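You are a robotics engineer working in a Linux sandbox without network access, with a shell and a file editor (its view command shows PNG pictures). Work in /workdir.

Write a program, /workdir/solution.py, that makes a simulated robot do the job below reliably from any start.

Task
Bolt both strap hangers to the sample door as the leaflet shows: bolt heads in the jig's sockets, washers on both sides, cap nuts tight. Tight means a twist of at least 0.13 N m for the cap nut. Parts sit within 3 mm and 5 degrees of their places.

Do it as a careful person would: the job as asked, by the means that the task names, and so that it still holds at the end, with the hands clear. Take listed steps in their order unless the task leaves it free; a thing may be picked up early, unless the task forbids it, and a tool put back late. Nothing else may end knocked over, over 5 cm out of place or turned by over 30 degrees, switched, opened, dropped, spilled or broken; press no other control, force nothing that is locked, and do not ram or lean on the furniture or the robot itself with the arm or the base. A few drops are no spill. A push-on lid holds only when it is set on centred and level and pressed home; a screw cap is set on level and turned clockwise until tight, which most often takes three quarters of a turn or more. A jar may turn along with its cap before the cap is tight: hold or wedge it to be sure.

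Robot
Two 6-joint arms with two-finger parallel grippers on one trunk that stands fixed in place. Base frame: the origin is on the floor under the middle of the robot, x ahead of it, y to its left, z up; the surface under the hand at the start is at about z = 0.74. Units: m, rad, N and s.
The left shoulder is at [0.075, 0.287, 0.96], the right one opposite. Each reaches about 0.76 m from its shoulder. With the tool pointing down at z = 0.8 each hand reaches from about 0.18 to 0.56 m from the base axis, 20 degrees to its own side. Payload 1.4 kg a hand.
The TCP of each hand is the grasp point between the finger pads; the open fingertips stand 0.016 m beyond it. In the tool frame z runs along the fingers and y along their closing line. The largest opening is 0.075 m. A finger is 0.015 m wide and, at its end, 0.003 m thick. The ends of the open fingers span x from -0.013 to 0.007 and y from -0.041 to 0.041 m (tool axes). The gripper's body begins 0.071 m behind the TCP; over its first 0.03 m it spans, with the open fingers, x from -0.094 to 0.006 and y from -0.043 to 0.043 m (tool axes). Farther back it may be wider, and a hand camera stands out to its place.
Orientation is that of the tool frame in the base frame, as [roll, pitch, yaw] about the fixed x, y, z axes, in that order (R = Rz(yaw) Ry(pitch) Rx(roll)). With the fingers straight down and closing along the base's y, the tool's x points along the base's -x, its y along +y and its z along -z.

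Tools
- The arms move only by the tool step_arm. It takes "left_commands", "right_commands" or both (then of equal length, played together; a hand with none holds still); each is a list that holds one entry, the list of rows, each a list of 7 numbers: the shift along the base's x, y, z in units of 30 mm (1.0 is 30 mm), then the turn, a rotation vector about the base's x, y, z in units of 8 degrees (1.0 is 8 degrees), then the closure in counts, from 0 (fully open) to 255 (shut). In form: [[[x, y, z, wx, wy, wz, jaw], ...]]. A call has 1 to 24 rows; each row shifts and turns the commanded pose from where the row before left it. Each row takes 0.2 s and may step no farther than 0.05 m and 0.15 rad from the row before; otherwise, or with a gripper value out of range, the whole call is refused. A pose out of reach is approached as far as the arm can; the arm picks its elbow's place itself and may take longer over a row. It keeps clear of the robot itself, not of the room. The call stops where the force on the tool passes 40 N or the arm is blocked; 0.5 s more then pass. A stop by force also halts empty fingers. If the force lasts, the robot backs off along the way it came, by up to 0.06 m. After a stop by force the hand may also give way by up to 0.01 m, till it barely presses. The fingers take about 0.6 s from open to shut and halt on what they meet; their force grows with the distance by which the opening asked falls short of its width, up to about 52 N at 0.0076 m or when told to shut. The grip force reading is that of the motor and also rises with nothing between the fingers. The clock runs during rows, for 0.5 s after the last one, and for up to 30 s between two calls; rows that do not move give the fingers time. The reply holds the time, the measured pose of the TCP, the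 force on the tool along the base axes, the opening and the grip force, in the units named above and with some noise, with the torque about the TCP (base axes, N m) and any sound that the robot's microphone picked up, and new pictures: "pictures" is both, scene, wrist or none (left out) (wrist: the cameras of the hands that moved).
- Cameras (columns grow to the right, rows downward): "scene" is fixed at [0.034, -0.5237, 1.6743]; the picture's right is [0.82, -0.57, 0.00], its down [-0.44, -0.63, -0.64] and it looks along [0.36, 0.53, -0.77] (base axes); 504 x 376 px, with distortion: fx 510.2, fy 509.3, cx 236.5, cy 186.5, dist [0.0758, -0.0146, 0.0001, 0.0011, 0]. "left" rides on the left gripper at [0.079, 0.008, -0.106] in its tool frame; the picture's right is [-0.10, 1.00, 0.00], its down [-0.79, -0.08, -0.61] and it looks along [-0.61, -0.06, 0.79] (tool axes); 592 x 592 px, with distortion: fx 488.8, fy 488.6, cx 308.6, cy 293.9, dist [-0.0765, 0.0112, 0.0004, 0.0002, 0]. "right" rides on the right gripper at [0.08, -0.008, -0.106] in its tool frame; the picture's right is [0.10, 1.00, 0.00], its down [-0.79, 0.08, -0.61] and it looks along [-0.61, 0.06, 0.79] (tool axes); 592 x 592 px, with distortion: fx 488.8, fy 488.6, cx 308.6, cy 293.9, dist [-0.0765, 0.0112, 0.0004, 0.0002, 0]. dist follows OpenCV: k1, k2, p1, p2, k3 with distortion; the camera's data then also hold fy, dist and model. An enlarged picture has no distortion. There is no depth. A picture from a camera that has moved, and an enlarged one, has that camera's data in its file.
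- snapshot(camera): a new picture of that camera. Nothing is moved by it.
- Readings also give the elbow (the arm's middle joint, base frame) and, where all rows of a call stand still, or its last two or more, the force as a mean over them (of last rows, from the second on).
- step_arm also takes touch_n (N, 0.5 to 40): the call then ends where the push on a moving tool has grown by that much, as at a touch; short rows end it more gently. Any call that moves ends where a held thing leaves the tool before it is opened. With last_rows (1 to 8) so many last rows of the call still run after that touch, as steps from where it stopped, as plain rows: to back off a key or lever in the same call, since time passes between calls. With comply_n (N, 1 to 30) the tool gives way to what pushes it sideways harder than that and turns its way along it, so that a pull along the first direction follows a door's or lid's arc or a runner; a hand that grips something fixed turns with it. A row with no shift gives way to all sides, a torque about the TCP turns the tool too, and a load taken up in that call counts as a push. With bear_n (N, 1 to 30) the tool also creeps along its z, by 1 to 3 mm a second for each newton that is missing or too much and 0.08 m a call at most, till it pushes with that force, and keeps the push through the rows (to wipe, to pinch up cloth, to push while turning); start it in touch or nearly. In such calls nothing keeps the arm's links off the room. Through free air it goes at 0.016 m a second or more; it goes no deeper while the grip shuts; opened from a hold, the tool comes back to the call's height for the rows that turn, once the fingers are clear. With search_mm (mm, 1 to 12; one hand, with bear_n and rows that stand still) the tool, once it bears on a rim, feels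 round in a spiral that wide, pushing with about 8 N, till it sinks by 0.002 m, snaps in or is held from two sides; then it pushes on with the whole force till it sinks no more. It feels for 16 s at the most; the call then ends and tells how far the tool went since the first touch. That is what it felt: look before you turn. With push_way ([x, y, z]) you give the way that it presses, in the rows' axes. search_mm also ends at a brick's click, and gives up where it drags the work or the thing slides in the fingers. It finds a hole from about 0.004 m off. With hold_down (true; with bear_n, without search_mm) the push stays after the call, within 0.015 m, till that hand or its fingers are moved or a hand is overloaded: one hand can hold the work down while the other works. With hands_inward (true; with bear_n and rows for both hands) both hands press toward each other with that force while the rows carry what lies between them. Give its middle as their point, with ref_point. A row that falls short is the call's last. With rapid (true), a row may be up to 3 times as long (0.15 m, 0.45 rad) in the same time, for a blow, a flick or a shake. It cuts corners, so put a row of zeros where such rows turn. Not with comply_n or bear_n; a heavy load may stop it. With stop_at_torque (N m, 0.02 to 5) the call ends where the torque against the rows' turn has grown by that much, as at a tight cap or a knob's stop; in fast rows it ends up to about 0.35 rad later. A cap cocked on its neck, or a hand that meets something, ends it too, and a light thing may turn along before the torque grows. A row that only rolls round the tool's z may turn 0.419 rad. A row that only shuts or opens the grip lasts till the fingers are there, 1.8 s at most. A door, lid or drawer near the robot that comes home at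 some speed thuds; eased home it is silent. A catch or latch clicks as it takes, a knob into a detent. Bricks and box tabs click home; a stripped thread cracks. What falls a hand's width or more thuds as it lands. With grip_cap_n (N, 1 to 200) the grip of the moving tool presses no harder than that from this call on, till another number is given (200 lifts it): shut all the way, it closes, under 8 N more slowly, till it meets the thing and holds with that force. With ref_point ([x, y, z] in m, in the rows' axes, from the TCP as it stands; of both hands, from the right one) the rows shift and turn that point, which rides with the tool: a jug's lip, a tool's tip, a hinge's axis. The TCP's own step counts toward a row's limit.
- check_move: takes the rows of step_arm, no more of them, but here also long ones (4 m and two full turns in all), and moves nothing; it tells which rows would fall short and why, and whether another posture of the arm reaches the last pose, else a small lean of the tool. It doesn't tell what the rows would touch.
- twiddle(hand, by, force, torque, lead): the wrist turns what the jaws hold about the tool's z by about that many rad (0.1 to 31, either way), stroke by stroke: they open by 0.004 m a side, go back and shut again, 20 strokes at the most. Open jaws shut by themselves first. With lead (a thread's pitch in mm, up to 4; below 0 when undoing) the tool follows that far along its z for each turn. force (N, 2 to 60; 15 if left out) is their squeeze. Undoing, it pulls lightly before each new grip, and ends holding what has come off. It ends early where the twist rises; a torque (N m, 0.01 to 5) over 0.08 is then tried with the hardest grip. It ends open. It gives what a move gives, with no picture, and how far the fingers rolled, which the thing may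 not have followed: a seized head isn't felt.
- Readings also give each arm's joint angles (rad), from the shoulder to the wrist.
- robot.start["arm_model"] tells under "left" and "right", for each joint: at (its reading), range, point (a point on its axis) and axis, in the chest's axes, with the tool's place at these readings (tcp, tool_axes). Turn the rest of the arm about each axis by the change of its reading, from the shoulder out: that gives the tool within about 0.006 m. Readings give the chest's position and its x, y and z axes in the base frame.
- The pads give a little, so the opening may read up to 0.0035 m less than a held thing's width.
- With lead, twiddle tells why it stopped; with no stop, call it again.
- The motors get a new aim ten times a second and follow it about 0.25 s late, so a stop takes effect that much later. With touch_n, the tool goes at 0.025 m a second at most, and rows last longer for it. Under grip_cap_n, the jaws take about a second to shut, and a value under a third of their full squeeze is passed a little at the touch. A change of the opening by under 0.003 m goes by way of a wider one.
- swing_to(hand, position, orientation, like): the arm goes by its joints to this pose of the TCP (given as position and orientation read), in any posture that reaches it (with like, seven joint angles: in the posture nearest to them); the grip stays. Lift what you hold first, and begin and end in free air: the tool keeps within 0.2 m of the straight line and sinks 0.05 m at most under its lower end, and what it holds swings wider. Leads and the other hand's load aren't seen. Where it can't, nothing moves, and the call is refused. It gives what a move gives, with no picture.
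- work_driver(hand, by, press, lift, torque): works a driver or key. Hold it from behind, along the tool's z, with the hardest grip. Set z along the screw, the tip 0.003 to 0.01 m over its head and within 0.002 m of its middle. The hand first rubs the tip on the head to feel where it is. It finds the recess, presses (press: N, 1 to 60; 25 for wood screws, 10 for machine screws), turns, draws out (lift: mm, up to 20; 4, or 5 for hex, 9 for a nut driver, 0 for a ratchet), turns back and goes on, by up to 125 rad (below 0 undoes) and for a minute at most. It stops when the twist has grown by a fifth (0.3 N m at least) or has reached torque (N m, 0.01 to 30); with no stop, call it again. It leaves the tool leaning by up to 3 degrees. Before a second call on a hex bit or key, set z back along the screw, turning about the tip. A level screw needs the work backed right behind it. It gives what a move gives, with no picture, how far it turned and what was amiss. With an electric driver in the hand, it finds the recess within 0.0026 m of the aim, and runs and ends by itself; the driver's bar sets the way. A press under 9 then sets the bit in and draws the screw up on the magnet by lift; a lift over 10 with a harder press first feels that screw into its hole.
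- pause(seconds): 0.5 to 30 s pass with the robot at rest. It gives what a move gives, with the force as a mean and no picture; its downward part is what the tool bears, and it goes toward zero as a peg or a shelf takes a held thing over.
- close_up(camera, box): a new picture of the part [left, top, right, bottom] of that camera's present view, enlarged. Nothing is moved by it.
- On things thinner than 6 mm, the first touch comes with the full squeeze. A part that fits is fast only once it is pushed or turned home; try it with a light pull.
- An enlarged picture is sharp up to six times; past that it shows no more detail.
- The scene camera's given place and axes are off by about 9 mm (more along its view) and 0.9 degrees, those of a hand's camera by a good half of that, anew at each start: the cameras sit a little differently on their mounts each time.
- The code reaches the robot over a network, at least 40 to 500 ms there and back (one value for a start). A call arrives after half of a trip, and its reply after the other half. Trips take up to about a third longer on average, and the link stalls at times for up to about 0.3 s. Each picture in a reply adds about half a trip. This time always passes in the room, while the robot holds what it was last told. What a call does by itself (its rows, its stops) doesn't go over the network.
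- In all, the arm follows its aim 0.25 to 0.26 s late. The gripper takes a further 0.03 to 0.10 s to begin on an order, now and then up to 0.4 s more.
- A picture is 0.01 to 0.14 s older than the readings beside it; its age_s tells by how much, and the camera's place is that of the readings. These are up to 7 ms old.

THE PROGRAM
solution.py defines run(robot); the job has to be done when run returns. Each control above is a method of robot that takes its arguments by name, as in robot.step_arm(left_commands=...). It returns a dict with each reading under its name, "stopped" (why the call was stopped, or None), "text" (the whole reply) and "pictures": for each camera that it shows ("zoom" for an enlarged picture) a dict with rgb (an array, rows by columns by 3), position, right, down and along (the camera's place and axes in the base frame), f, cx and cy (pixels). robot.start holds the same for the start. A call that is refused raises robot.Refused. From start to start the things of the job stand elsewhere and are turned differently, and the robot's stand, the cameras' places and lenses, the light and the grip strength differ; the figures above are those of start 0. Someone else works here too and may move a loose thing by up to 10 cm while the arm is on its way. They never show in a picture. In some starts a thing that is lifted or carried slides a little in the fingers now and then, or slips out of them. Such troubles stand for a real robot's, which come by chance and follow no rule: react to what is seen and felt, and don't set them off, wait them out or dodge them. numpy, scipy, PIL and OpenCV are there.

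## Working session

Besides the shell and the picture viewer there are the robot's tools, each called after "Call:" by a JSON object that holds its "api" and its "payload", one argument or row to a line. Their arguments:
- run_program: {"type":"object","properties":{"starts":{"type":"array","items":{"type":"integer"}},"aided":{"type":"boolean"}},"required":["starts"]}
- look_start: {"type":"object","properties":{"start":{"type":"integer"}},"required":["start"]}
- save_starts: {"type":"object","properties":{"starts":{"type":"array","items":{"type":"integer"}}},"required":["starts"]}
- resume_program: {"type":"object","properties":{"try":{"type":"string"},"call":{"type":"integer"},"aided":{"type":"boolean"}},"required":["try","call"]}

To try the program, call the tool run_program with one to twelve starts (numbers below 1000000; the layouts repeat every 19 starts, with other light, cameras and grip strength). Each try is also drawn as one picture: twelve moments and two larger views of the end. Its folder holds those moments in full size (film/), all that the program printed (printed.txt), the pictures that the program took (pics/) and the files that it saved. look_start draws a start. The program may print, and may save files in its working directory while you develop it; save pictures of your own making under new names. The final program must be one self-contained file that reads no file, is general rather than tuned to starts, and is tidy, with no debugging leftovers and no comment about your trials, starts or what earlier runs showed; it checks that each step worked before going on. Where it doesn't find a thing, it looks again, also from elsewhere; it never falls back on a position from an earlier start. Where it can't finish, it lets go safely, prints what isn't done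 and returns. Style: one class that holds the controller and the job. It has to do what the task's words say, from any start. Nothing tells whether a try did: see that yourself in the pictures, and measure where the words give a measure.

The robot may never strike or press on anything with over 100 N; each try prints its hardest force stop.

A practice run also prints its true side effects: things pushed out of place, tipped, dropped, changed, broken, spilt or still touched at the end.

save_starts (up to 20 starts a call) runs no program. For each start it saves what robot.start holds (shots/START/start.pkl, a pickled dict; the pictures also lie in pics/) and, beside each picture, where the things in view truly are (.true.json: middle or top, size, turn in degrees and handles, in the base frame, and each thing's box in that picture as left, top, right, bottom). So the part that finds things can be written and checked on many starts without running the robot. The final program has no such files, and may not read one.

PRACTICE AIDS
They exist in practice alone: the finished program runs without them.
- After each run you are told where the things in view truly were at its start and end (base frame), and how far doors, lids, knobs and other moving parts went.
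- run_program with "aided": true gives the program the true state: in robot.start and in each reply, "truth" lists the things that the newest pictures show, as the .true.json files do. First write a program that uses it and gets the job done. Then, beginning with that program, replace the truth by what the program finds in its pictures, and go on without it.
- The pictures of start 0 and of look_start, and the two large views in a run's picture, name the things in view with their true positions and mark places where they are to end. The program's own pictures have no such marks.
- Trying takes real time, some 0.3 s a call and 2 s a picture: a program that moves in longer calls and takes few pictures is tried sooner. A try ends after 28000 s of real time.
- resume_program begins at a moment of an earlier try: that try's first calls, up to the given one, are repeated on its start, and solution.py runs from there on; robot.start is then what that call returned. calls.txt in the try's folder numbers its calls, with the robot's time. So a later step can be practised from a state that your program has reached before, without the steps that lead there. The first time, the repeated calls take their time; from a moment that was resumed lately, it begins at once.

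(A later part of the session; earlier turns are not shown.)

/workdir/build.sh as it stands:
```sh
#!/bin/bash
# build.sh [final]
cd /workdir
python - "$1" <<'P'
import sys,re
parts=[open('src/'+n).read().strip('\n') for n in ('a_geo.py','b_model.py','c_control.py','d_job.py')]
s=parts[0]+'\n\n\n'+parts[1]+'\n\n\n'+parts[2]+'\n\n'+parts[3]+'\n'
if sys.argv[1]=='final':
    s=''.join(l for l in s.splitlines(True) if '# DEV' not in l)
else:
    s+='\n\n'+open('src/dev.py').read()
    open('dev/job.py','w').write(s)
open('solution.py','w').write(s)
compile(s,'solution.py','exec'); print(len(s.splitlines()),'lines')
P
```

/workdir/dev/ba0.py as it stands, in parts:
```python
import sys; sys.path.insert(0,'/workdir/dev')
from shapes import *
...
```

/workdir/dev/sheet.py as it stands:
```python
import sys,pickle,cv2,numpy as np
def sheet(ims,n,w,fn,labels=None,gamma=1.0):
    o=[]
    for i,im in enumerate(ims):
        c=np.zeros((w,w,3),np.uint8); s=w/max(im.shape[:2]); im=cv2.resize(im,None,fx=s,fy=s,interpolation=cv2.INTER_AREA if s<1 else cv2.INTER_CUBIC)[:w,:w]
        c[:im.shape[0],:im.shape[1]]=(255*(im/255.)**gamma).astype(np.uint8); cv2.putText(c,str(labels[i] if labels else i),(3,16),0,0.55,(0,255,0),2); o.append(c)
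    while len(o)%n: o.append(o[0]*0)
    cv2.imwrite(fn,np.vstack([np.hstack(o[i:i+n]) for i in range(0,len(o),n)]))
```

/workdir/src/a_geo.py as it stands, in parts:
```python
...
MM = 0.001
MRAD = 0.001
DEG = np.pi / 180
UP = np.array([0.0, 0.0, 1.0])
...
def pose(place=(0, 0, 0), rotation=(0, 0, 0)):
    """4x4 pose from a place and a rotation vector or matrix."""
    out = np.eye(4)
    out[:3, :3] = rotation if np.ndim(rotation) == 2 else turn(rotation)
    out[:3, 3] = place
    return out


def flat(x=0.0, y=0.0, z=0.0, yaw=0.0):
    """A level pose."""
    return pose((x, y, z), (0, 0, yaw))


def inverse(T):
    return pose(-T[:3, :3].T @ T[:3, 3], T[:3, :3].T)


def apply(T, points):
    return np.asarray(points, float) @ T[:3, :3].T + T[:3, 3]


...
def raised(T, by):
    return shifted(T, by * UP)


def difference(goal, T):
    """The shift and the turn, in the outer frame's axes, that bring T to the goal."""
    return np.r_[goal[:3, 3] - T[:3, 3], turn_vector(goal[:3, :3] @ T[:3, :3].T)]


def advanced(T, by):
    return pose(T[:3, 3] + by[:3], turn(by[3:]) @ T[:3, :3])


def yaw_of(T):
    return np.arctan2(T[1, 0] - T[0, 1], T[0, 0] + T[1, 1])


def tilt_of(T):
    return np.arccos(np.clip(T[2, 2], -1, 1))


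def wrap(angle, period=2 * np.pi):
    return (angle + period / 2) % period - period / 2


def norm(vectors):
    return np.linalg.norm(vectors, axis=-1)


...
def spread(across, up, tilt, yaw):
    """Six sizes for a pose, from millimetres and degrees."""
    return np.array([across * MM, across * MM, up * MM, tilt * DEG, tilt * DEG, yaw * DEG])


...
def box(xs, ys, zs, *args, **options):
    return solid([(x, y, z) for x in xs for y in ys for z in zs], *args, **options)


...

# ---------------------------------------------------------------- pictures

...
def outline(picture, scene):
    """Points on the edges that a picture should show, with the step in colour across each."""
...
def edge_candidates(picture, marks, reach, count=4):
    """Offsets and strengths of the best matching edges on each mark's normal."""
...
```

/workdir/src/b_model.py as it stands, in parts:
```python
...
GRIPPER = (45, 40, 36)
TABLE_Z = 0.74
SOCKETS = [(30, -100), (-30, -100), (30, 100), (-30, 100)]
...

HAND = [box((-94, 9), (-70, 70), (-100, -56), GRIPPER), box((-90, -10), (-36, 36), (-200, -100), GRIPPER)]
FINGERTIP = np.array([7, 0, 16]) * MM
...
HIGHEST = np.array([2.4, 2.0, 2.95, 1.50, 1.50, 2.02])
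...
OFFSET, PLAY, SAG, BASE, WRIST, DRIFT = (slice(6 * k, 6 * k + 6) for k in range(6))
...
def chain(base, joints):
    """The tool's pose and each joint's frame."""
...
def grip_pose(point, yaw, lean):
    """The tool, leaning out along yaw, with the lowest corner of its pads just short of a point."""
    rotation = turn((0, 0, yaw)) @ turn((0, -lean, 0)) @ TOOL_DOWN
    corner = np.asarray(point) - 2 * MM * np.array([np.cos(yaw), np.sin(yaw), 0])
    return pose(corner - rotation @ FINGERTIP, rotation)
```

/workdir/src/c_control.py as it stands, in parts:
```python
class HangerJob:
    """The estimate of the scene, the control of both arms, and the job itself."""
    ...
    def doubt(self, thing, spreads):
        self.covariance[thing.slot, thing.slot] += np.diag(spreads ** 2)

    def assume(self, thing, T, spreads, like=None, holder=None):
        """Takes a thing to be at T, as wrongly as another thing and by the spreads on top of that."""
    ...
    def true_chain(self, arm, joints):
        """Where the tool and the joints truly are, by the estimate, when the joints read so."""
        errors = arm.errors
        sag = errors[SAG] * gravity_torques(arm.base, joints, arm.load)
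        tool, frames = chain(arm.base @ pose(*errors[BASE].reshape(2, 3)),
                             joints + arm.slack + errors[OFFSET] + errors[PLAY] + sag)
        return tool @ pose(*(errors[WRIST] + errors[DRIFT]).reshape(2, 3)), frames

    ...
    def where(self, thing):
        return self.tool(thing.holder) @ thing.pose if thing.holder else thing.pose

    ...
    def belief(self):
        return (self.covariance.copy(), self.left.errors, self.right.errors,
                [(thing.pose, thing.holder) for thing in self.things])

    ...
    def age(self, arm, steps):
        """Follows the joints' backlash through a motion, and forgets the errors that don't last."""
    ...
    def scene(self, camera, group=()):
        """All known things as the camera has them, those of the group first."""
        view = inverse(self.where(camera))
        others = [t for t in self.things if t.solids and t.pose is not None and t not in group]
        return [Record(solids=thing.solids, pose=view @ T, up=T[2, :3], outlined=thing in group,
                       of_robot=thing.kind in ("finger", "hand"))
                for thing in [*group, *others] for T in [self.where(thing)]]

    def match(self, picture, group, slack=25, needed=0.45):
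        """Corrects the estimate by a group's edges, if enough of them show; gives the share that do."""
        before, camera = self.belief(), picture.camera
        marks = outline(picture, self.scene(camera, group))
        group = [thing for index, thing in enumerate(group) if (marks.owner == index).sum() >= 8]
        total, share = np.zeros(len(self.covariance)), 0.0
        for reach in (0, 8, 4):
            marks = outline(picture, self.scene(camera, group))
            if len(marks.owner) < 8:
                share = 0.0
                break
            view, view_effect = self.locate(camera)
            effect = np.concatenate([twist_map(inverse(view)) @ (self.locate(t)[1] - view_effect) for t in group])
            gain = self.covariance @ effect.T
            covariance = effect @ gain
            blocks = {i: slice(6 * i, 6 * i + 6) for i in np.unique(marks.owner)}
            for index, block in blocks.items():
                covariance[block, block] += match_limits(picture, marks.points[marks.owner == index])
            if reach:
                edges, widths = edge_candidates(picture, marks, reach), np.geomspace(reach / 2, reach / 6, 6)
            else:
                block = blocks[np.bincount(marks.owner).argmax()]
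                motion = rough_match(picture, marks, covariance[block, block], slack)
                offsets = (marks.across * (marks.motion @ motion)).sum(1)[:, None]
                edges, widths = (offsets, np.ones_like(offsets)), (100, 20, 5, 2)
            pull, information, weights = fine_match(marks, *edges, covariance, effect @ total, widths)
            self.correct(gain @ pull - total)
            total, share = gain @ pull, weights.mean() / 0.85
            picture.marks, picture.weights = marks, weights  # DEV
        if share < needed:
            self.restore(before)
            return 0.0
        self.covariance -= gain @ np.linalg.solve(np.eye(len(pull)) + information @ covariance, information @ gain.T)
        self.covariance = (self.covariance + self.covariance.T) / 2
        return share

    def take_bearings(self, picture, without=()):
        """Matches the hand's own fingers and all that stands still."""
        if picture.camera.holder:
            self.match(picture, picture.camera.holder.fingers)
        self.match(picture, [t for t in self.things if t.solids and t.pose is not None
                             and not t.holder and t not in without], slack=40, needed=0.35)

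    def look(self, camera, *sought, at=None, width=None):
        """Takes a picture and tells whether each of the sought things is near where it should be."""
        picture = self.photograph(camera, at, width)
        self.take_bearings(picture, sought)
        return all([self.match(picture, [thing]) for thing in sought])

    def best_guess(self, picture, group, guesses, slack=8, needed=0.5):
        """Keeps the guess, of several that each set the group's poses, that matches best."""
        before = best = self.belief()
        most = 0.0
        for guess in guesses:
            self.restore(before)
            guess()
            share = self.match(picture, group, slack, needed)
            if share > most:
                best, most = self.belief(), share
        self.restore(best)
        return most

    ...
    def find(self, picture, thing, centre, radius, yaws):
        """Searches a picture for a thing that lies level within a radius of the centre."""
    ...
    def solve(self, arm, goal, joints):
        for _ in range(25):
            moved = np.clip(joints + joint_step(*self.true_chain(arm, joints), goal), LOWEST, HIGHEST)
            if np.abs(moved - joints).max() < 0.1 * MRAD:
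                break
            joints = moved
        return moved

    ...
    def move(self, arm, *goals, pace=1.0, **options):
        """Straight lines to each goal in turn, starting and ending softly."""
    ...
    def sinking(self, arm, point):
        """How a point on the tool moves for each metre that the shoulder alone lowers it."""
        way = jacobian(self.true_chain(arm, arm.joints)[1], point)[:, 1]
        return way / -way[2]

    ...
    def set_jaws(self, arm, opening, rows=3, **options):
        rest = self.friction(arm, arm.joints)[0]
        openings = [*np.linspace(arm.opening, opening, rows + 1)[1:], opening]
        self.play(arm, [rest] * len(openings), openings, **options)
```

```bash
cd /workdir && cat >> src/b_model.py <<'E'


# ---------------------------------------------------------------- the plan

TRAVEL_Z = 0.87
# For each kind of thing: its width in the jaws, and the height of the pads' lowest corner on it.
GRIP_WIDTHS = {"bolt": 8.9 * MM, "washer": 24.9 * MM, "nut": 17.3 * MM, "door": 12.2 * MM, "hanger": 32.2 * MM}
GRIP_HEIGHTS = {"bolt": 27 * MM, "washer": -2.5 * MM, "nut": 3 * MM, "door": 42 * MM, "hanger": -2 * MM}
# Heights in the jig.
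SOCKET_FLOOR, SOCKET_RIM, HEAD_TOP, BOLT_TIP = 17.9 * MM, 22.9 * MM, 23.6 * MM, 61.9 * MM
E
cat > src/d_job.py <<'E'
    # ------------------------------------------------------------ reaching

    def bearing(self, arm, point):
        return np.arctan2(*(point - arm.base[:3, 3])[1::-1])

    def reaches(self, arm, goal):
        """Whether the arm gets there with room left in its elbow and wrist."""
        joints = self.solve(arm, goal, np.array([self.bearing(arm, goal[:3, 3]), 0.8, 1.4, 0.6, 0, 0]))
        miss = difference(goal, self.true_chain(arm, joints)[0])
        return norm(miss) < 0.003 and joints[2] > 0.6 and (np.abs(joints) < HIGHEST - 0.06).all()

    def lean_for(self, arm, point, yaw):
        """The least lean with which the arm can grip at a point, or None."""
        leans = np.arange(15, 40, 3) * DEG
        return next((lean for lean in leans if self.reaches(arm, grip_pose(point, yaw, lean))), None)

    def travel(self, arm, goal, height=TRAVEL_Z):
        """Up, across and down to a goal, with the other arm out of the way."""
        start = self.tool(arm)
        if norm(difference(goal, start)[:2]) < 25 * MM:
            return self.move(arm, goal)
        self.move(arm, *[raised(T, height - T[2, 3]) for T in (start, goal) if T[2, 3] < height - 5 * MM], goal)

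    def park(self, arm):
        rest = grip_pose((0.27, 0.36 * arm.side, 0.95), 0, 0)
        if norm(difference(rest, self.tool(arm))[:3]) > 0.03:
            self.travel(arm, rest)

    # ------------------------------------------------------------ finding

    def survey(self):
        """Finds the jig, the board, the door and the hangers, from as many places as it takes."""
        yaws = np.arange(-36, 37, 4) * DEG
        wanted = [(self.board, (0.48, -0.2), 0), (self.jig, (0.55, 0.05), 0), (self.door, (0.46, 0.35), 0),
                  *[(hanger, (0.74, 0.35), np.pi / 2) for hanger in self.hangers]]
        views = [(self.right, 0.36, -0.22, 0), (self.right, 0.40, -0.03, 12), (self.left, 0.36, 0.35, 0),
                 (self.left, 0.50, 0.38, 0), (self.left, 0.42, 0.10, -8)]
        for arm, x, y, yaw in views:
            self.park(self.right if arm is self.left else self.left)
            self.travel(arm, grip_pose((x, y, 0.97), yaw * DEG, 8 * DEG))
            picture = self.photograph(arm.camera)
            self.take_bearings(picture)
            for thing, centre, heading in wanted:
                if thing.pose is None and norm(np.subtract(centre, (x + 0.15, y))) < 0.15:
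                    self.find(picture, thing, (*centre, TABLE_Z), 0.18, heading + yaws)

    # ------------------------------------------------------------ handling

    def seat(self, index, height):
        """A pose on the axis of one of the jig's sockets."""
        return self.where(self.jig) @ flat(*np.array(SOCKETS[index]) * MM, height)

    def grip_point(self, part, T=None):
        return apply(self.where(part) if T is None else T, GRIP_HEIGHTS[part.kind] * UP)

    def inspect(self, arm, part, width=0.075):
        return self.look(arm.camera, part, at=apply(self.where(part), part.solids[-1].middle * 0.6), width=width)

    def pick(self, arm, part, yaw, lean):
        def grip():
            point = self.grip_point(part)
            return grip_pose((*point[:2], max(point[2], TABLE_Z)), yaw, lean)

        width = GRIP_WIDTHS[part.kind]
        arm.opening = width + 16 * MM
        self.travel(arm, raised(grip(), 40 * MM))
        self.doubt(part, spread(0.5, 0.05, 0.2, 0))
        if not self.inspect(arm, part, 0.14):
            raise RuntimeError(f"a {part.kind} is not where it was")
        self.move(arm, advanced(grip(), -8 * MM * self.sinking(arm, grip()[:3, 3])))
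        for _ in range(3):
            self.inspect(arm, part)
            if not self.trim(arm, np.eye(4), advanced(grip(), -6 * MM * self.sinking(arm, grip()[:3, 3])), spread(1, 3, 2, 2)):
                break
        if self.grip_point(part)[2] < TABLE_Z:
            self.lower(arm, self.tool(arm)[2, 3] - grip()[2, 3] + 1.5 * MM)
        else:
            self.lower(arm, self.tool(arm)[2, 3] - grip()[2, 3])
            self.trim(arm, np.eye(4), grip(), spread(1.3, 1.2, 3, 3))
        self.inspect(arm, part)  # DEV
        self.set_jaws(arm, width - 5 * MM, rows=5)
        self.assume(part, self.where(part), spread(0.7, 0.5, 2, 2), like=part, holder=arm)
        part.pose[1, 3] = 0
        arm.held = part
        if arm.gap < width - 4 * MM:
            raise RuntimeError(f"a {part.kind} is not in the hand")
        self.move(arm, raised(self.tool(arm), 30 * MM), pace=0.25)
        if part.kind == "bolt":
            self.measure_flats(arm, part)
        elif not self.inspect(arm, part, 0.06):
            raise RuntimeError(f"a {part.kind} is not in the hand")

    def measure_flats(self, arm, part):
        """Finds how a six-sided part is turned about its axis."""
        def twist(angle):
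            part.pose = part.pose @ flat(yaw=angle)
            self.doubt(part, spread(0.1, 0.1, 0.3, 6))

        picture = self.photograph(arm.camera, apply(self.where(part), 12 * MM * UP), 0.06)
        self.take_bearings(picture, [part])
        return self.best_guess(picture, [part], [partial(twist, a) for a in np.arange(-24, 25, 12) * DEG], 25)

    def line_up(self, arm, target, tolerance, clearance=5 * MM):
        """Brings the held part to just over a target, a function that gives the part's pose there."""
        def hover(height):
            return advanced(target(), -height * self.sinking(arm, target()[:3, 3]))

        part = arm.held
        self.travel(arm, raised(target(), 25 * MM) @ inverse(part.pose))
        self.doubt(part, spread(0.3, 0.3, 1, 1))
        self.inspect(arm, part, 0.16)
        self.move(arm, hover(clearance + MM) @ inverse(part.pose))
        for count in range(8):
            self.doubt(part, spread(0.05, 0.05, 0.2, 0.2))
            if not self.inspect(arm, part):
                raise RuntimeError(f"a {part.kind} is not in the hand")
            if not self.trim(arm, part.pose, hover(clearance), tolerance * (1 + 0.1 * count)):
                return

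    def let_go(self, arm, T, spreads):
        """Opens the hand, takes the part to settle at T, and lifts the hand clear."""
        part = arm.held
        self.set_jaws(arm, GRIP_WIDTHS[part.kind] + 14 * MM, rows=5)
        self.assume(part, T, spreads, like=part)
        arm.held, arm.load = None, 0.0
        self.move(arm, raised(self.tool(arm), 25 * MM), pace=0.4)
        return self.inspect(arm, part, 0.09)

    def lower_to(self, arm, height):
        self.lower(arm, self.where(arm.held)[2, 3] - height)

    def facing(self, arm, T, period=None):
        """T, turned about its z by whole periods or freely, so that the hand that holds a part there points outward."""
        tool = T @ inverse(arm.held.pose)
        off = wrap(self.bearing(arm, T[:3, 3]) - np.arctan2(-tool[0, 1], tool[1, 1]))
        return off - wrap(off, period) if period else off

    def pass_over(self, part, spot):
        """The right hand stands a part on the bench where the left one can take it."""
        arm, T = self.right, flat(*spot, TABLE_Z)
        points = [self.grip_point(part), self.grip_point(part, T)]
        self.pick(arm, part, self.bearing(arm, points[0]), max(self.lean_for(arm, p, self.bearing(arm, p)) for p in points))
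        T = T @ flat(yaw=self.facing(arm, T))
        self.travel(arm, raised(T, 12 * MM) @ inverse(part.pose))
        self.look(arm.camera, part)
        self.lower_to(arm, TABLE_Z + (1 * MM if part.kind == "washer" else -2 * MM))
        self.inspect(arm, part)  # DEV
        T = self.where(part)
        self.let_go(arm, flat(*T[:2, 3], TABLE_Z, yaw_of(T)), spread(1.5, 0.5, 0.5, 4))
        T = self.where(part)
        self.assume(part, flat(*T[:2, 3], TABLE_Z, yaw_of(T)), spread(2, 0.1, 0.2, 4), like=self.jig)

    def fit(self, part, index):
        arm = self.right if index < 2 else self.left
        self.park(self.right if arm is self.left else self.left)
        entry = SOCKET_RIM - 0.5 * MM if part.kind == "bolt" else BOLT_TIP - 1.5 * MM
        source, goal = self.grip_point(part), self.grip_point(part, self.seat(index, entry))
        swing = 30 * DEG if part.kind == "bolt" else 0
        lean = max(self.lean_for(arm, source, self.bearing(arm, source)),
                   self.lean_for(arm, goal, self.bearing(arm, goal) + swing))
        self.pick(arm, part, self.bearing(arm, source), lean)
        yaw = self.facing(arm, self.seat(index, entry), 60 * DEG if part.kind == "bolt" else None)
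        if part.kind == "bolt":
            self.line_up(arm, lambda: self.seat(index, entry) @ flat(yaw=yaw), spread(0.5, 2, 2, 1.5))
            self.lower_to(arm, self.seat(index, SOCKET_FLOOR - 1.5 * MM)[2, 3])
            final = self.seat(index, SOCKET_FLOOR) @ flat(yaw=yaw)
        else:
            bolt = self.in_socket[index]
            self.line_up(arm, lambda: pose(apply(self.where(bolt), 42.5 * MM * UP), (self.seat(index, 0) @ flat(yaw=yaw))[:3, :3]), spread(0.35, 2, 4, 10))
            self.lower_to(arm, self.seat(index, BOLT_TIP - 6 * MM)[2, 3])
            final = self.seat(index, HEAD_TOP) @ flat(yaw=yaw)
        self.inspect(arm, part)  # DEV
        self.note("before release", difference(self.where(part), final) / spread(1, 1, 1, 1))  # DEV
        seen = self.let_go(arm, final, spread(1, 2, 3, 3))
        self.note("RESULT", part.kind, index, seen, difference(self.where(part), final) / spread(1, 1, 1, 1))  # DEV

    def work(self):
        self.survey()
        self.in_socket = self.bolts
        for parts in (self.bolts, self.washers[:4]):
            self.park(self.left)
            for index, part in enumerate(parts):
                if index >= 2:
                    self.park(self.left)
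                    self.pass_over(part, (0.345, 0.02))
                self.fit(part, index)


def run(robot):
    HangerJob(robot).work()
E
cat > src/dev.py <<'E'
import os, pickle, time, traceback
cv2.setNumThreads(1)
np.set_printoptions(precision=2, suppress=True, linewidth=200)
try:
    import threadpoolctl; threadpoolctl.threadpool_limits(1)
except Exception:
    pass


def overlay(picture, drawn, s=1.5):
    im = cv2.resize((255 * (np.clip(picture.rgb, 0, 255) / 255) ** 0.65).astype(np.uint8)[:, :, ::-1], None, fx=s, fy=s, interpolation=cv2.INTER_CUBIC)
    for marks, weights in drawn:
        for p, w in zip(marks.pixels, weights):
            cv2.circle(im, tuple(np.round(((p + .5) * s - .5) * 16).astype(int).tolist()), 22, (0, 255, 0) if w > .5 else (0, 0, 255), -1, cv2.LINE_AA, 4)
    return im if picture.camera.holder is None else im[::-1, ::-1]


class Dev(HangerJob):
    quiet = False

    def __init__(self, robot):
        self.calls, self.clock, self.moves, self.shown, self.truth = 0, 0.0, [], None, []
        os.makedirs('ov', exist_ok=True)
        super().__init__(robot)

    def note(self, *a):
        with open('log.txt', 'a') as f:
            print('%d %.0fs' % (self.calls, self.clock), *a, file=f)

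    def __getstate__(self):
        return {k: v for k, v in vars(self).items() if k not in ('robot', 'moves', 'shown')}

    def checkpoint(self, name):
        pickle.dump(self, open('ck_%s.pkl' % name, 'wb')); self.note('CHECKPOINT', name)
        pickle.dump(self.moves, open('moves.pkl', 'wb'))

    def flush(self):
        if self.shown is not None:
            p = self.shown
            drawn = []
            sc = self.scene(p.camera, [t for t in self.things if t.solids and t.pose is not None and (t.holder is None or t.holder is p.camera.holder or t.kind not in ('finger',))])
            m = outline(p, sc)
            if len(m.owner):
                o, st = edge_candidates(p, m, 4)
                drawn = [(m, ((np.abs(o) < np.maximum(1.5, 0.2 * m.scale)[:, None]) & (st > .3)).any(1))]
            cv2.imwrite('ov/%04d.jpg' % p.number, overlay(p, drawn))
            self.note('  pic', p.number, p.camera.kind, 'f%.0f' % p.focal[0], ' '.join(p.results))
            self.shown = None

    def photograph(self, camera, point=None, width=None):
        self.flush()
        p = super().photograph(camera, point, width)
        self.calls += 1
        p.number, p.results = self.calls, []
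        rgb, p.rgb = p.rgb, np.clip(p.rgb + .5, 0, 255).astype(np.uint8)
        pickle.dump((self, p), open('ov/%04d.pkl' % p.number, 'wb'))
        p.rgb = rgb
        self.shown = p
        return p

    def match(self, picture, group, *a, **k):
        before = inverse(self.where(picture.camera)) @ self.where(group[0]) if group else None
        share = super().match(picture, group, *a, **k)
        text = '%s:%.2f' % (group[0].kind if group else '-', share)
        if len(group) == 1 and share:
            text += str(difference(inverse(self.where(picture.camera)) @ self.where(group[0]), before)[:3] / MM).replace(' ', ',').replace(',,', ',')
        if not share and hasattr(picture, 'weights'):
            text += '(%.2f)' % (picture.weights.mean() / .85)
        picture.results.append(text)
        return share

    def play(self, arm, aims, openings=None, steps=None, **options):
        self.flush()
        before = arm.joints
        self.calls += (len(aims) + 23) // 24
        kind = traceback.extract_stack(limit=2)[0].name
        reply = super().play(arm, aims, openings, steps, **options)
        self.clock = reply['clock']
        self.moves.append(dict(call=self.calls, arm=arm.name, kind=kind, before=before, aims=np.array(aims), after=arm.joints, load=arm.load,
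                               path=np.array(self.last_path) if kind == 'follow' else None, turns=getattr(self, 'turns', None), gap=arm.gap,
                               force=reply[arm.name + '_wrist_force'], torque=reply[arm.name + '_torque'], grip=reply[arm.name + '_finger_force']))
        extra = [l for l in reply['text'].split('\n') if any(w in l.lower() for w in ('sound', 'thud', 'click', 'crack', 'heard'))]
        if kind == 'follow':
            self.note('  move', arm.name, len(aims), 'miss mrad', (arm.joints - self.last_path[-1]) / MRAD, 'mm', difference(chain(arm.base, arm.joints)[0], chain(arm.base, self.last_path[-1])[0])[:3] / MM, *extra)
        elif kind == 'pulse':
            self.note('  pulse', np.round(self.turns / MRAD, 1), '->', np.round((arm.joints - before) / MRAD, 1), *extra)
        else:
            self.note(' ', kind, np.round((arm.joints - before) / MRAD, 1), 'gap %.1f' % (arm.gap / MM), 'grip', reply[arm.name + '_finger_force'], *extra)
        return reply

    def pulse(self, arm, turns):
        self.turns = turns
        super().pulse(arm, turns)

    def trim(self, arm, on_tool, goal, tolerance, *a, **k):
        first = difference(goal, self.tool(arm) @ on_tool) / spread(1, 1, 1, 1)
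        n = super().trim(arm, on_tool, goal, tolerance, *a, **k)
        self.note(' trim', n, np.round(first, 1), '->', np.round(difference(goal, self.tool(arm) @ on_tool) / spread(1, 1, 1, 1), 1))
        return n

    def lower(self, arm, depth, *a, **k):
        z = self.tool(arm)[2, 3]
        super().lower(arm, depth, *a, **k)
        self.note(' lower %.1f got %.1f' % (depth / MM, (z - self.tool(arm)[2, 3]) / MM))

    def pick(self, arm, part, *a, **k):
        self.note('PICK', arm.name, part.kind, self.where(part)[:3, 3] / MM, [round(v / DEG) for v in a if isinstance(v, float)])
        super().pick(arm, part, *a, **k)
        self.note(' in hand', part.pose[:3, 3] / MM, 'tilt %.1f' % (tilt_of(self.where(part)) / DEG))

    def report(self):
        for t in [self.jig, self.board, self.door, *self.hangers]:
            self.note(t.kind, None if t.pose is None else (self.where(t)[:3, 3] / MM, round(yaw_of(self.where(t)) / DEG, 1)))
        for arm in (self.left, self.right):
            self.note(arm.name, 'offset', arm.errors[OFFSET] / MRAD, 'sag', arm.errors[SAG] / MRAD, 'base', arm.errors[BASE] / MM, 'mount', difference(arm.camera.pose, arm.camera.mount) / MM)


def run(robot):
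    start = int(os.getcwd().rstrip('/').split('start')[-1].split('_')[0])
    job = Dev(robot)
    t0 = time.time()
    space = dict(globals())
    exec(open('/workdir/src/scenario.py').read(), space)
    try:
        space['scenario'](job, start)
    except Exception:
        job.note('FAILED', traceback.format_exc()); print(traceback.format_exc()[-300:])
    job.flush(); job.report(); job.checkpoint('end')
    print('calls', job.calls, 'clock', job.clock, 'real %.0f' % (time.time() - t0), 'cpu %.0f' % time.process_time())
E
cat > src/scenario.py <<'E'
def scenario(job, start):
    job.survey(); job.flush(); job.report()
    job.in_socket = job.bolts
    job.fit(job.bolts[0], 0)
    job.fit(job.washers[0], 0)
E
./build.sh
cat > dev/t1.py <<'E'
import sys,os; sys.path.insert(0,'/workdir/dev')
from job import *
os.makedirs('/workdir/tmp/t',exist_ok=True); os.chdir('/workdir/tmp/t'); open('log.txt','w')
st=int(sys.argv[1])
L=pickle.load(open(f'/workdir/runs/008_start{st}/log.pkl','rb'))
class R:
    start=pickle.load(open(f'/workdir/shots/{st}/start.pkl','rb'))
    def snapshot(s,camera): return {'pictures':{camera:s.cur}}
r=R(); j=Dev(r)
yaws = np.arange(-36, 37, 4) * DEG
for k,d in enumerate(L):
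    if d['hand']=='scene': continue
    arm=getattr(j,d['hand']); r.cur=d
    j.flush()
    j.age(arm,[d['q']-arm.joints]); arm.joints=d['q']
    t0=time.time()
    p=j.photograph(arm.camera); j.take_bearings(p)
    if k==7: j.find(p,j.board,(.48,-.2,.74),.18,yaws)
    if k==8: j.find(p,j.jig,(.55,.05,.74),.18,yaws)
    if k==34: j.find(p,j.door,(.46,.35,.74),.18,yaws)
    if k==37:
        for h in j.hangers: j.find(p,h,(.74,.35,.74),.18,yaws+np.pi/2)
    p.results.append('%.1fs'%(time.time()-t0))
j.flush(); j.report()
print(open('log.txt').read())
E
OMP_NUM_THREADS=1 python dev/t1.py 7
```

```text
1253 lines
1 0s   pic 1 right f489 finger:0.98 table:0.00(0.98) board:0.77 board:0.76 board:0.57 1.7s
2 0s   pic 2 right f489 finger:1.00 table:0.68 jig:0.95[-0.66,0.68,0.37] jig:0.00(0.30) jig:0.00(0.23) 1.5s
3 0s   pic 3 right f489 finger:1.04 table:0.91 0.2s
4 0s   pic 4 right f489 finger:1.02 table:0.83 0.2s
5 0s   pic 5 right f1295 finger:0.97 table:0.84 0.2s
6 0s   pic 6 right f489 finger:1.01 table:0.87 0.2s
7 0s   pic 7 right f1303 finger:0.94 table:0.94 0.1s
8 0s   pic 8 right f489 finger:0.95 table:0.89 0.2s
9 0s   pic 9 right f1275 finger:0.00 table:0.81 0.1s
10 0s   pic 10 right f489 finger:0.93 table:0.91 0.2s
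11 0s   pic 11 right f1267 finger:0.85 table:0.79 0.1s
12 0s   pic 12 right f489 finger:0.93 table:0.80 0.2s
13 0s   pic 13 right f489 finger:1.04 table:0.93 0.2s
14 0s   pic 14 right f489 finger:0.96 table:0.98 0.2s
15 0s   pic 15 right f489 finger:0.94 table:0.82 0.3s
16 0s   pic 16 right f489 finger:1.01 table:0.80 0.3s
17 0s   pic 17 right f1083 finger:1.03 table:0.79 0.2s
18 0s   pic 18 right f489 finger:1.01 table:0.82 0.3s
19 0s   pic 19 right f1094 finger:1.03 table:0.85 0.2s
20 0s   pic 20 right f489 finger:1.00 table:0.87 0.2s
21 0s   pic 21 right f1087 finger:0.98 table:0.86 0.2s
22 0s   pic 22 right f489 finger:0.88 table:0.84 0.2s
23 0s   pic 23 right f1092 finger:0.67 table:0.86 0.3s
24 0s   pic 24 right f1096 finger:0.66 table:0.78 0.3s
25 0s   pic 25 right f489 finger:0.96 table:0.89 0.2s
26 0s   pic 26 right f489 finger:1.01 table:0.84 0.2s
27 0s   pic 27 right f489 finger:0.99 table:0.82 0.2s
28 0s   pic 28 left f489 finger:0.75 table:1.01 door:0.80[-1.85,0.16,-0.39] door:0.55[6.75,2.28,2.86] door:0.00(0.32) 1.5s
29 0s   pic 29 left f489 finger:0.00 table:0.82 0.1s
30 0s   pic 30 left f489 finger:1.06 table:0.89 0.1s
31 0s   pic 31 left f489 finger:0.85 table:0.94 hanger:0.57[-1.36,-3.06,-1.24] hanger:0.00(0.33) hanger:0.70[-12.57,,7.38,,4.35] hanger:0.00(0.35) hanger:0.00(0.49) hanger:0.55[-2.06,11.56,12.17] 1.5s
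32 0s   pic 32 left f489 finger:0.87 table:0.72 0.2s
33 0s   pic 33 left f1081 finger:0.72 table:0.70 0.1s
34 0s   pic 34 left f1087 finger:0.99 table:0.70 0.2s
35 0s   pic 35 left f489 finger:0.88 table:0.61 0.2s
36 0s   pic 36 left f1074 finger:0.67 table:0.42 0.1s
37 0s   pic 37 left f1086 finger:1.02 table:0.43 0.2s
38 0s   pic 38 left f489 finger:0.98 table:0.77 0.2s
39 0s   pic 39 left f1094 finger:1.01 table:0.67 0.2s
40 0s   pic 40 left f489 finger:1.05 table:0.88 0.1s
41 0s   pic 41 left f489 finger:1.02 table:0.86 0.1s
42 0s   pic 42 left f489 finger:1.01 table:0.85 0.1s
43 0s   pic 43 left f489 finger:1.03 table:0.99 0.2s
44 0s   pic 44 left f489 finger:0.95 table:0.96 0.1s
45 0s   pic 45 left f489 finger:1.05 table:1.01 0.1s
46 0s   pic 46 left f489 finger:1.04 table:0.94 0.1s
47 0s   pic 47 left f489 finger:0.92 table:0.83 0.2s
48 0s   pic 48 left f489 finger:1.05 table:0.89 0.1s
48 0s jig (array([554.36,  59.43, 739.9 ]), np.float64(0.4))
48 0s board (array([ 498.94, -190.16,  739.99]), np.float64(3.6))
48 0s door (array([422.2 , 364.51, 739.71]), np.float64(-10.8))
48 0s hanger (array([788.8 , 356.27, 740.43]), np.float64(94.9))
48 0s hanger (array([915.97, 354.02, 739.91]), np.float64(91.5))
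48 0s left offset [ -6.67   2.13  12.19  27.77 -34.77 -56.9 ] sag [ 0.    1.44 -0.5  16.1  15.01  0.  ] base [  1.45   5.18   5.51 -13.6  -12.    -0.52] mount [ 8.94  3.7  -5.61 -2.48  0.05 -2.51]
48 0s right offset [ -4.99   0.61   9.65  49.35 -45.12 -25.83] sag [ 0.    0.96 -2.06  9.62 12.74  0.  ] base [ 5.76 -2.16 -0.26 -2.75 -6.45  0.02] mount [-0.27 -5.49 -2.79  0.52  3.71 -3.83]
```

```bash
cd /workdir && sed -i 's/(.74,.35,.74)/(.74,.35,.762)/' dev/t1.py && python - <<'E'
s=open('src/d_job.py').read()
s=s.replace('''[(self.board, (0.48, -0.2), 0), (self.jig, (0.55, 0.05), 0), (self.door, (0.46, 0.35), 0),
                  *[(hanger, (0.74, 0.35), np.pi / 2) for hanger in self.hangers]]''','''[(self.board, (0.48, -0.2), 0), (self.jig, (0.55, 0.05), 0), (self.door, (0.46, 0.35), 0),
                  *[(hanger, (0.74, 0.35), np.pi / 2) for hanger in self.hangers]]''')
s=s.replace("self.find(picture, thing, (*centre, TABLE_Z), 0.18","self.find(picture, thing, (*centre, TABLE_Z + 0.022 * (thing.kind == 'hanger')), 0.18")
open('src/d_job.py','w').write(s)
s=open('src/c_control.py').read()
s=s.replace("slack=8, needed=0.5","slack=8, needed=0.6")
open('src/c_control.py','w').write(s)
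E
./build.sh; OMP_NUM_THREADS=1 python dev/t1.py 7 | sed -n '28,39p;49,60p';  OMP_NUM_THREADS=1 python dev/t1.py 12 | sed -n '1,3p;28,39p;49,60p'
cat > dev/ov.py <<'E'
import sys,glob,cv2; sys.path.insert(0,'/workdir/dev')
from sheet import sheet
# ov.py dir n w numbers...   (dir:number allowed)
d=sys.argv[1]; n=int(sys.argv[2]); w=int(sys.argv[3]); ims=[]; lab=[]
for a in sys.argv[4:]:
    if ':' in a:
        st,a=a.split(':'); d=d.split('_start')[0]+'_start'+st
    if '-' in a:
        lo,hi=map(int,a.split('-')); fs=[f for f in sorted(glob.glob(d+'/ov/*.jpg')) if lo<=int(f[-8:-4])<=hi]
    else: fs=['%s/ov/%04d.jpg'%(d,int(a))]
    ims+=[cv2.imread(f) for f in fs]; lab+=[d.split('start')[-1]+':'+f[-8:-4] for f in fs]
sheet(ims,n,w,'/workdir/tmp/a.png',lab)
E
python dev/ov.py tmp/t 3 400 1 2 28 31 33 37
```

```text
1253 lines
28 0s   pic 28 left f489 finger:0.75 table:1.01 door:0.80[-1.85,0.16,-0.39] door:0.00(0.55) door:0.00(0.32) 1.8s
29 0s   pic 29 left f489 finger:0.00 table:0.82 0.2s
30 0s   pic 30 left f489 finger:1.06 table:0.89 0.2s
31 0s   pic 31 left f489 finger:0.85 table:0.94 hanger:0.00(0.41) hanger:0.79[-0.62,2.36,2.64] hanger:0.81[-8.66,16.25,17.35] hanger:0.00(0.47) hanger:0.79[-0.47,2.23,2.49] hanger:0.00(0.34) 2.1s
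32 0s   pic 32 left f489 finger:1.04 table:0.86 0.2s
33 0s   pic 33 left f1081 finger:1.04 table:0.78 0.2s
34 0s   pic 34 left f1087 finger:1.05 table:0.88 0.1s
35 0s   pic 35 left f489 finger:0.99 table:0.83 0.2s
36 0s   pic 36 left f1074 finger:1.00 table:0.77 0.2s
37 0s   pic 37 left f1086 finger:1.02 table:0.90 0.2s
38 0s   pic 38 left f489 finger:0.99 table:0.86 0.2s
39 0s   pic 39 left f1094 finger:1.00 table:0.85 0.2s
48 0s jig (array([553.22,  59.77, 740.04]), np.float64(0.5))
48 0s board (array([ 497.95, -189.87,  739.96]), np.float64(3.7))
48 0s door (array([420.92, 364.89, 740.04]), np.float64(-10.8))
48 0s hanger (array([674.57, 354.36, 762.02]), np.float64(95.0))
48 0s hanger (array([759.06, 361.74, 761.95]), np.float64(94.8))
48 0s left offset [ -4.3   -4.01  11.74  31.18 -34.61 -58.83] sag [ 0.    0.81 -0.13 10.86 13.47  0.  ] base [ -1.18   2.85  -1.84  -4.76 -13.1   -0.32] mount [ 9.64  4.52 -6.17  1.6  -2.2  -0.36]
48 0s right offset [ -4.4    1.19   9.21  49.12 -45.31 -25.91] sag [ 0.    0.92 -2.02  9.48 12.77  0.  ] base [ 4.16 -2.21 -1.41 -2.94 -9.02  0.09] mount [-0.25 -5.48 -2.78  0.59  3.57 -3.81]

1 0s   pic 1 right f489 finger:0.99 table:0.00(0.99) board:0.76 board:0.00(0.56) board:0.77 1.9s
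2 0s   pic 2 right f489 finger:1.02 table:0.00(0.21) jig:0.97[-0.54,-0.14,0.21] jig:0.00(0.23) jig:0.00(0.23) 1.6s
3 0s   pic 3 right f489 finger:1.02 table:0.98 0.2s
28 0s   pic 28 left f489 finger:0.75 table:0.96 door:0.84[-1.92,-0.24,1.47] door:0.00(0.53) door:0.00(0.54) 2.1s
29 0s   pic 29 left f489 finger:1.07 table:0.83 0.2s
30 0s   pic 30 left f489 finger:0.93 table:0.94 0.2s
31 0s   pic 31 left f489 finger:0.95 table:0.85 hanger:0.78[0.77,2.31,3.59] hanger:0.00(0.43) hanger:0.00(0.21) hanger:0.00(0.18) hanger:0.00(0.37) hanger:0.73[,3.92,15.47,18.74] 2.4s
32 0s   pic 32 left f489 finger:0.94 table:0.82 0.2s
33 0s   pic 33 left f1088 finger:0.99 table:0.74 0.2s
34 0s   pic 34 left f1091 finger:0.85 table:0.84 0.2s
35 0s   pic 35 left f489 finger:0.97 table:0.83 0.2s
36 0s   pic 36 left f1084 finger:0.99 table:0.78 0.2s
37 0s   pic 37 left f1090 finger:0.90 table:0.91 0.2s
38 0s   pic 38 left f489 finger:0.94 table:0.84 0.2s
39 0s   pic 39 left f1096 finger:0.98 table:0.84 0.2s
48 0s jig (array([567.34,  48.48, 740.12]), np.float64(-0.5))
48 0s board (array([ 486.19, -272.55,  739.94]), np.float64(-0.8))
48 0s door (array([458.17, 339.87, 740.06]), np.float64(-7.5))
48 0s hanger (array([831.21, 374.67, 761.87]), np.float64(112.5))
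48 0s hanger (array([752.3 , 341.9 , 762.02]), np.float64(112.5))
48 0s left offset [ -0.5   -5.86   5.76 -28.45  27.04 -38.16] sag [ 0.    0.85  0.06  8.99 14.27  0.  ] base [  0.84   1.07  -0.66   3.86 -12.64   0.04] mount [ 0.64 -3.73  5.79 -6.77  9.31  0.46]
48 0s right offset [ -1.8    5.49   9.09  -3.94  14.25 -34.27] sag [ 0.    0.8  -1.42  6.78 11.9   0.  ] base [  0.37  -1.51   1.3   -0.77 -12.63  -0.05] mount [ 3.68  4.65 -0.81 -0.15  4.88 -2.3 ]
```

View /workdir/tmp/a.png

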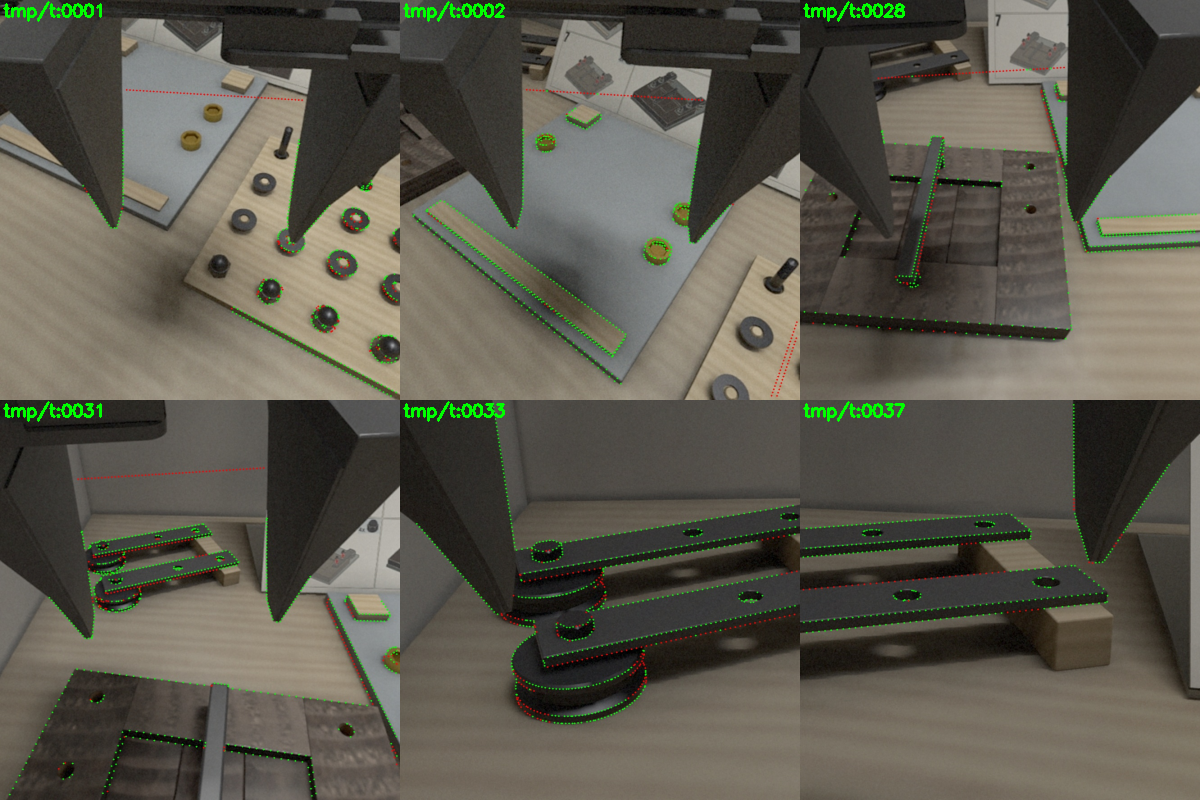

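```bash
cd /workdir && python - <<'E'
s=open('src/c_control.py').read()
s=s.replace('''slack=25, needed=0.45):
        """Corrects the estimate by a group's edges, if enough of them show; gives the share that do."""''','''slack=25, needed=0.4):
        """Corrects the estimate by a group's edges if the needed share shows; gives the surplus, or 0."""''')
s=s.replace("total, share = np.zeros(len(self.covariance)), 0.0","total = np.zeros(len(self.covariance))")
s=s.replace("                share = 0.0\n","                surplus = 0.0\n")
s=s.replace("total, share = gain @ pull, weights.mean() / 0.85","total, surplus = gain @ pull, (weights - needed).sum()")
s=s.replace("if share < needed:","if surplus <= 0:").replace("        return share\n","        return surplus\n")
s=s.replace('''            share = self.match(picture, group, slack, needed)
            if share > most:
                best, most = self.belief(), share''','''            surplus = self.match(picture, group, slack, needed)
            if surplus > most:
                best, most = self.belief(), surplus''')
s=s.replace("slack=8, needed=0.6","slack=8, needed=0.52").replace("slack=40, needed=0.35","slack=40, needed=0.3")
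open('src/c_control.py','w').write(s)
s=open('src/dev.py').read()
s=s.replace("        share = super().match(picture, group, *a, **k)\n","        picture.weights = np.zeros(1)\n        share = super().match(picture, group, *a, **k)\n")
s=s.replace("(group[0].kind if group else '-', share)","(group[0].kind if group else '-', picture.weights.mean())")
s=s.replace("""        if not share and hasattr(picture, 'weights'):
            text += '(%.2f)' % (picture.weights.mean() / .85)""","""        if not share:
            text += '(no)'""")
s=s.replace("[:3] / MM).replace(' ', ',')","[:3].round(4) / MM).replace(' ', ',')")
open('src/dev.py','w').write(s)
s=open('src/b_model.py').read()
s=s.replace("HAND = [box((-94, 9), (-70, 70), (-100, -56), GRIPPER), box((-90, -10), (-36, 36), (-200, -100), GRIPPER)]","HAND = [box((-94, 9), (-70, 70), (-100, -60), GRIPPER, outlined=False),\n        box((-90, -10), (-36, 36), (-200, -100), GRIPPER, outlined=False)]")
open('src/b_model.py','w').write(s)
E
./build.sh; OMP_NUM_THREADS=1 python dev/t1.py 12 | sed -n '1,4p;49,51p'
```

```text
1255 lines
1 0s   pic 1 right f489 finger:0.84 table:0.00(no) board:0.65 board:0.47(no) board:0.65 2.1s
2 0s   pic 2 right f489 finger:0.87 table:0.71 jig:0.82[-0.3,-0.7,3.3] jig:0.20(no) jig:0.19(no) 1.8s
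3 0s   pic 3 right f489 finger:0.89 table:0.85 0.2s
4 0s   pic 4 right f489 finger:0.77 table:0.75 0.2s
48 0s jig (array([567.14,  50.21, 740.13]), np.float64(-0.4))
48 0s board (array([ 487.35, -222.76,  739.92]), np.float64(-0.7))
48 0s door (array([457.52, 341.47, 740.07]), np.float64(-7.4))
```

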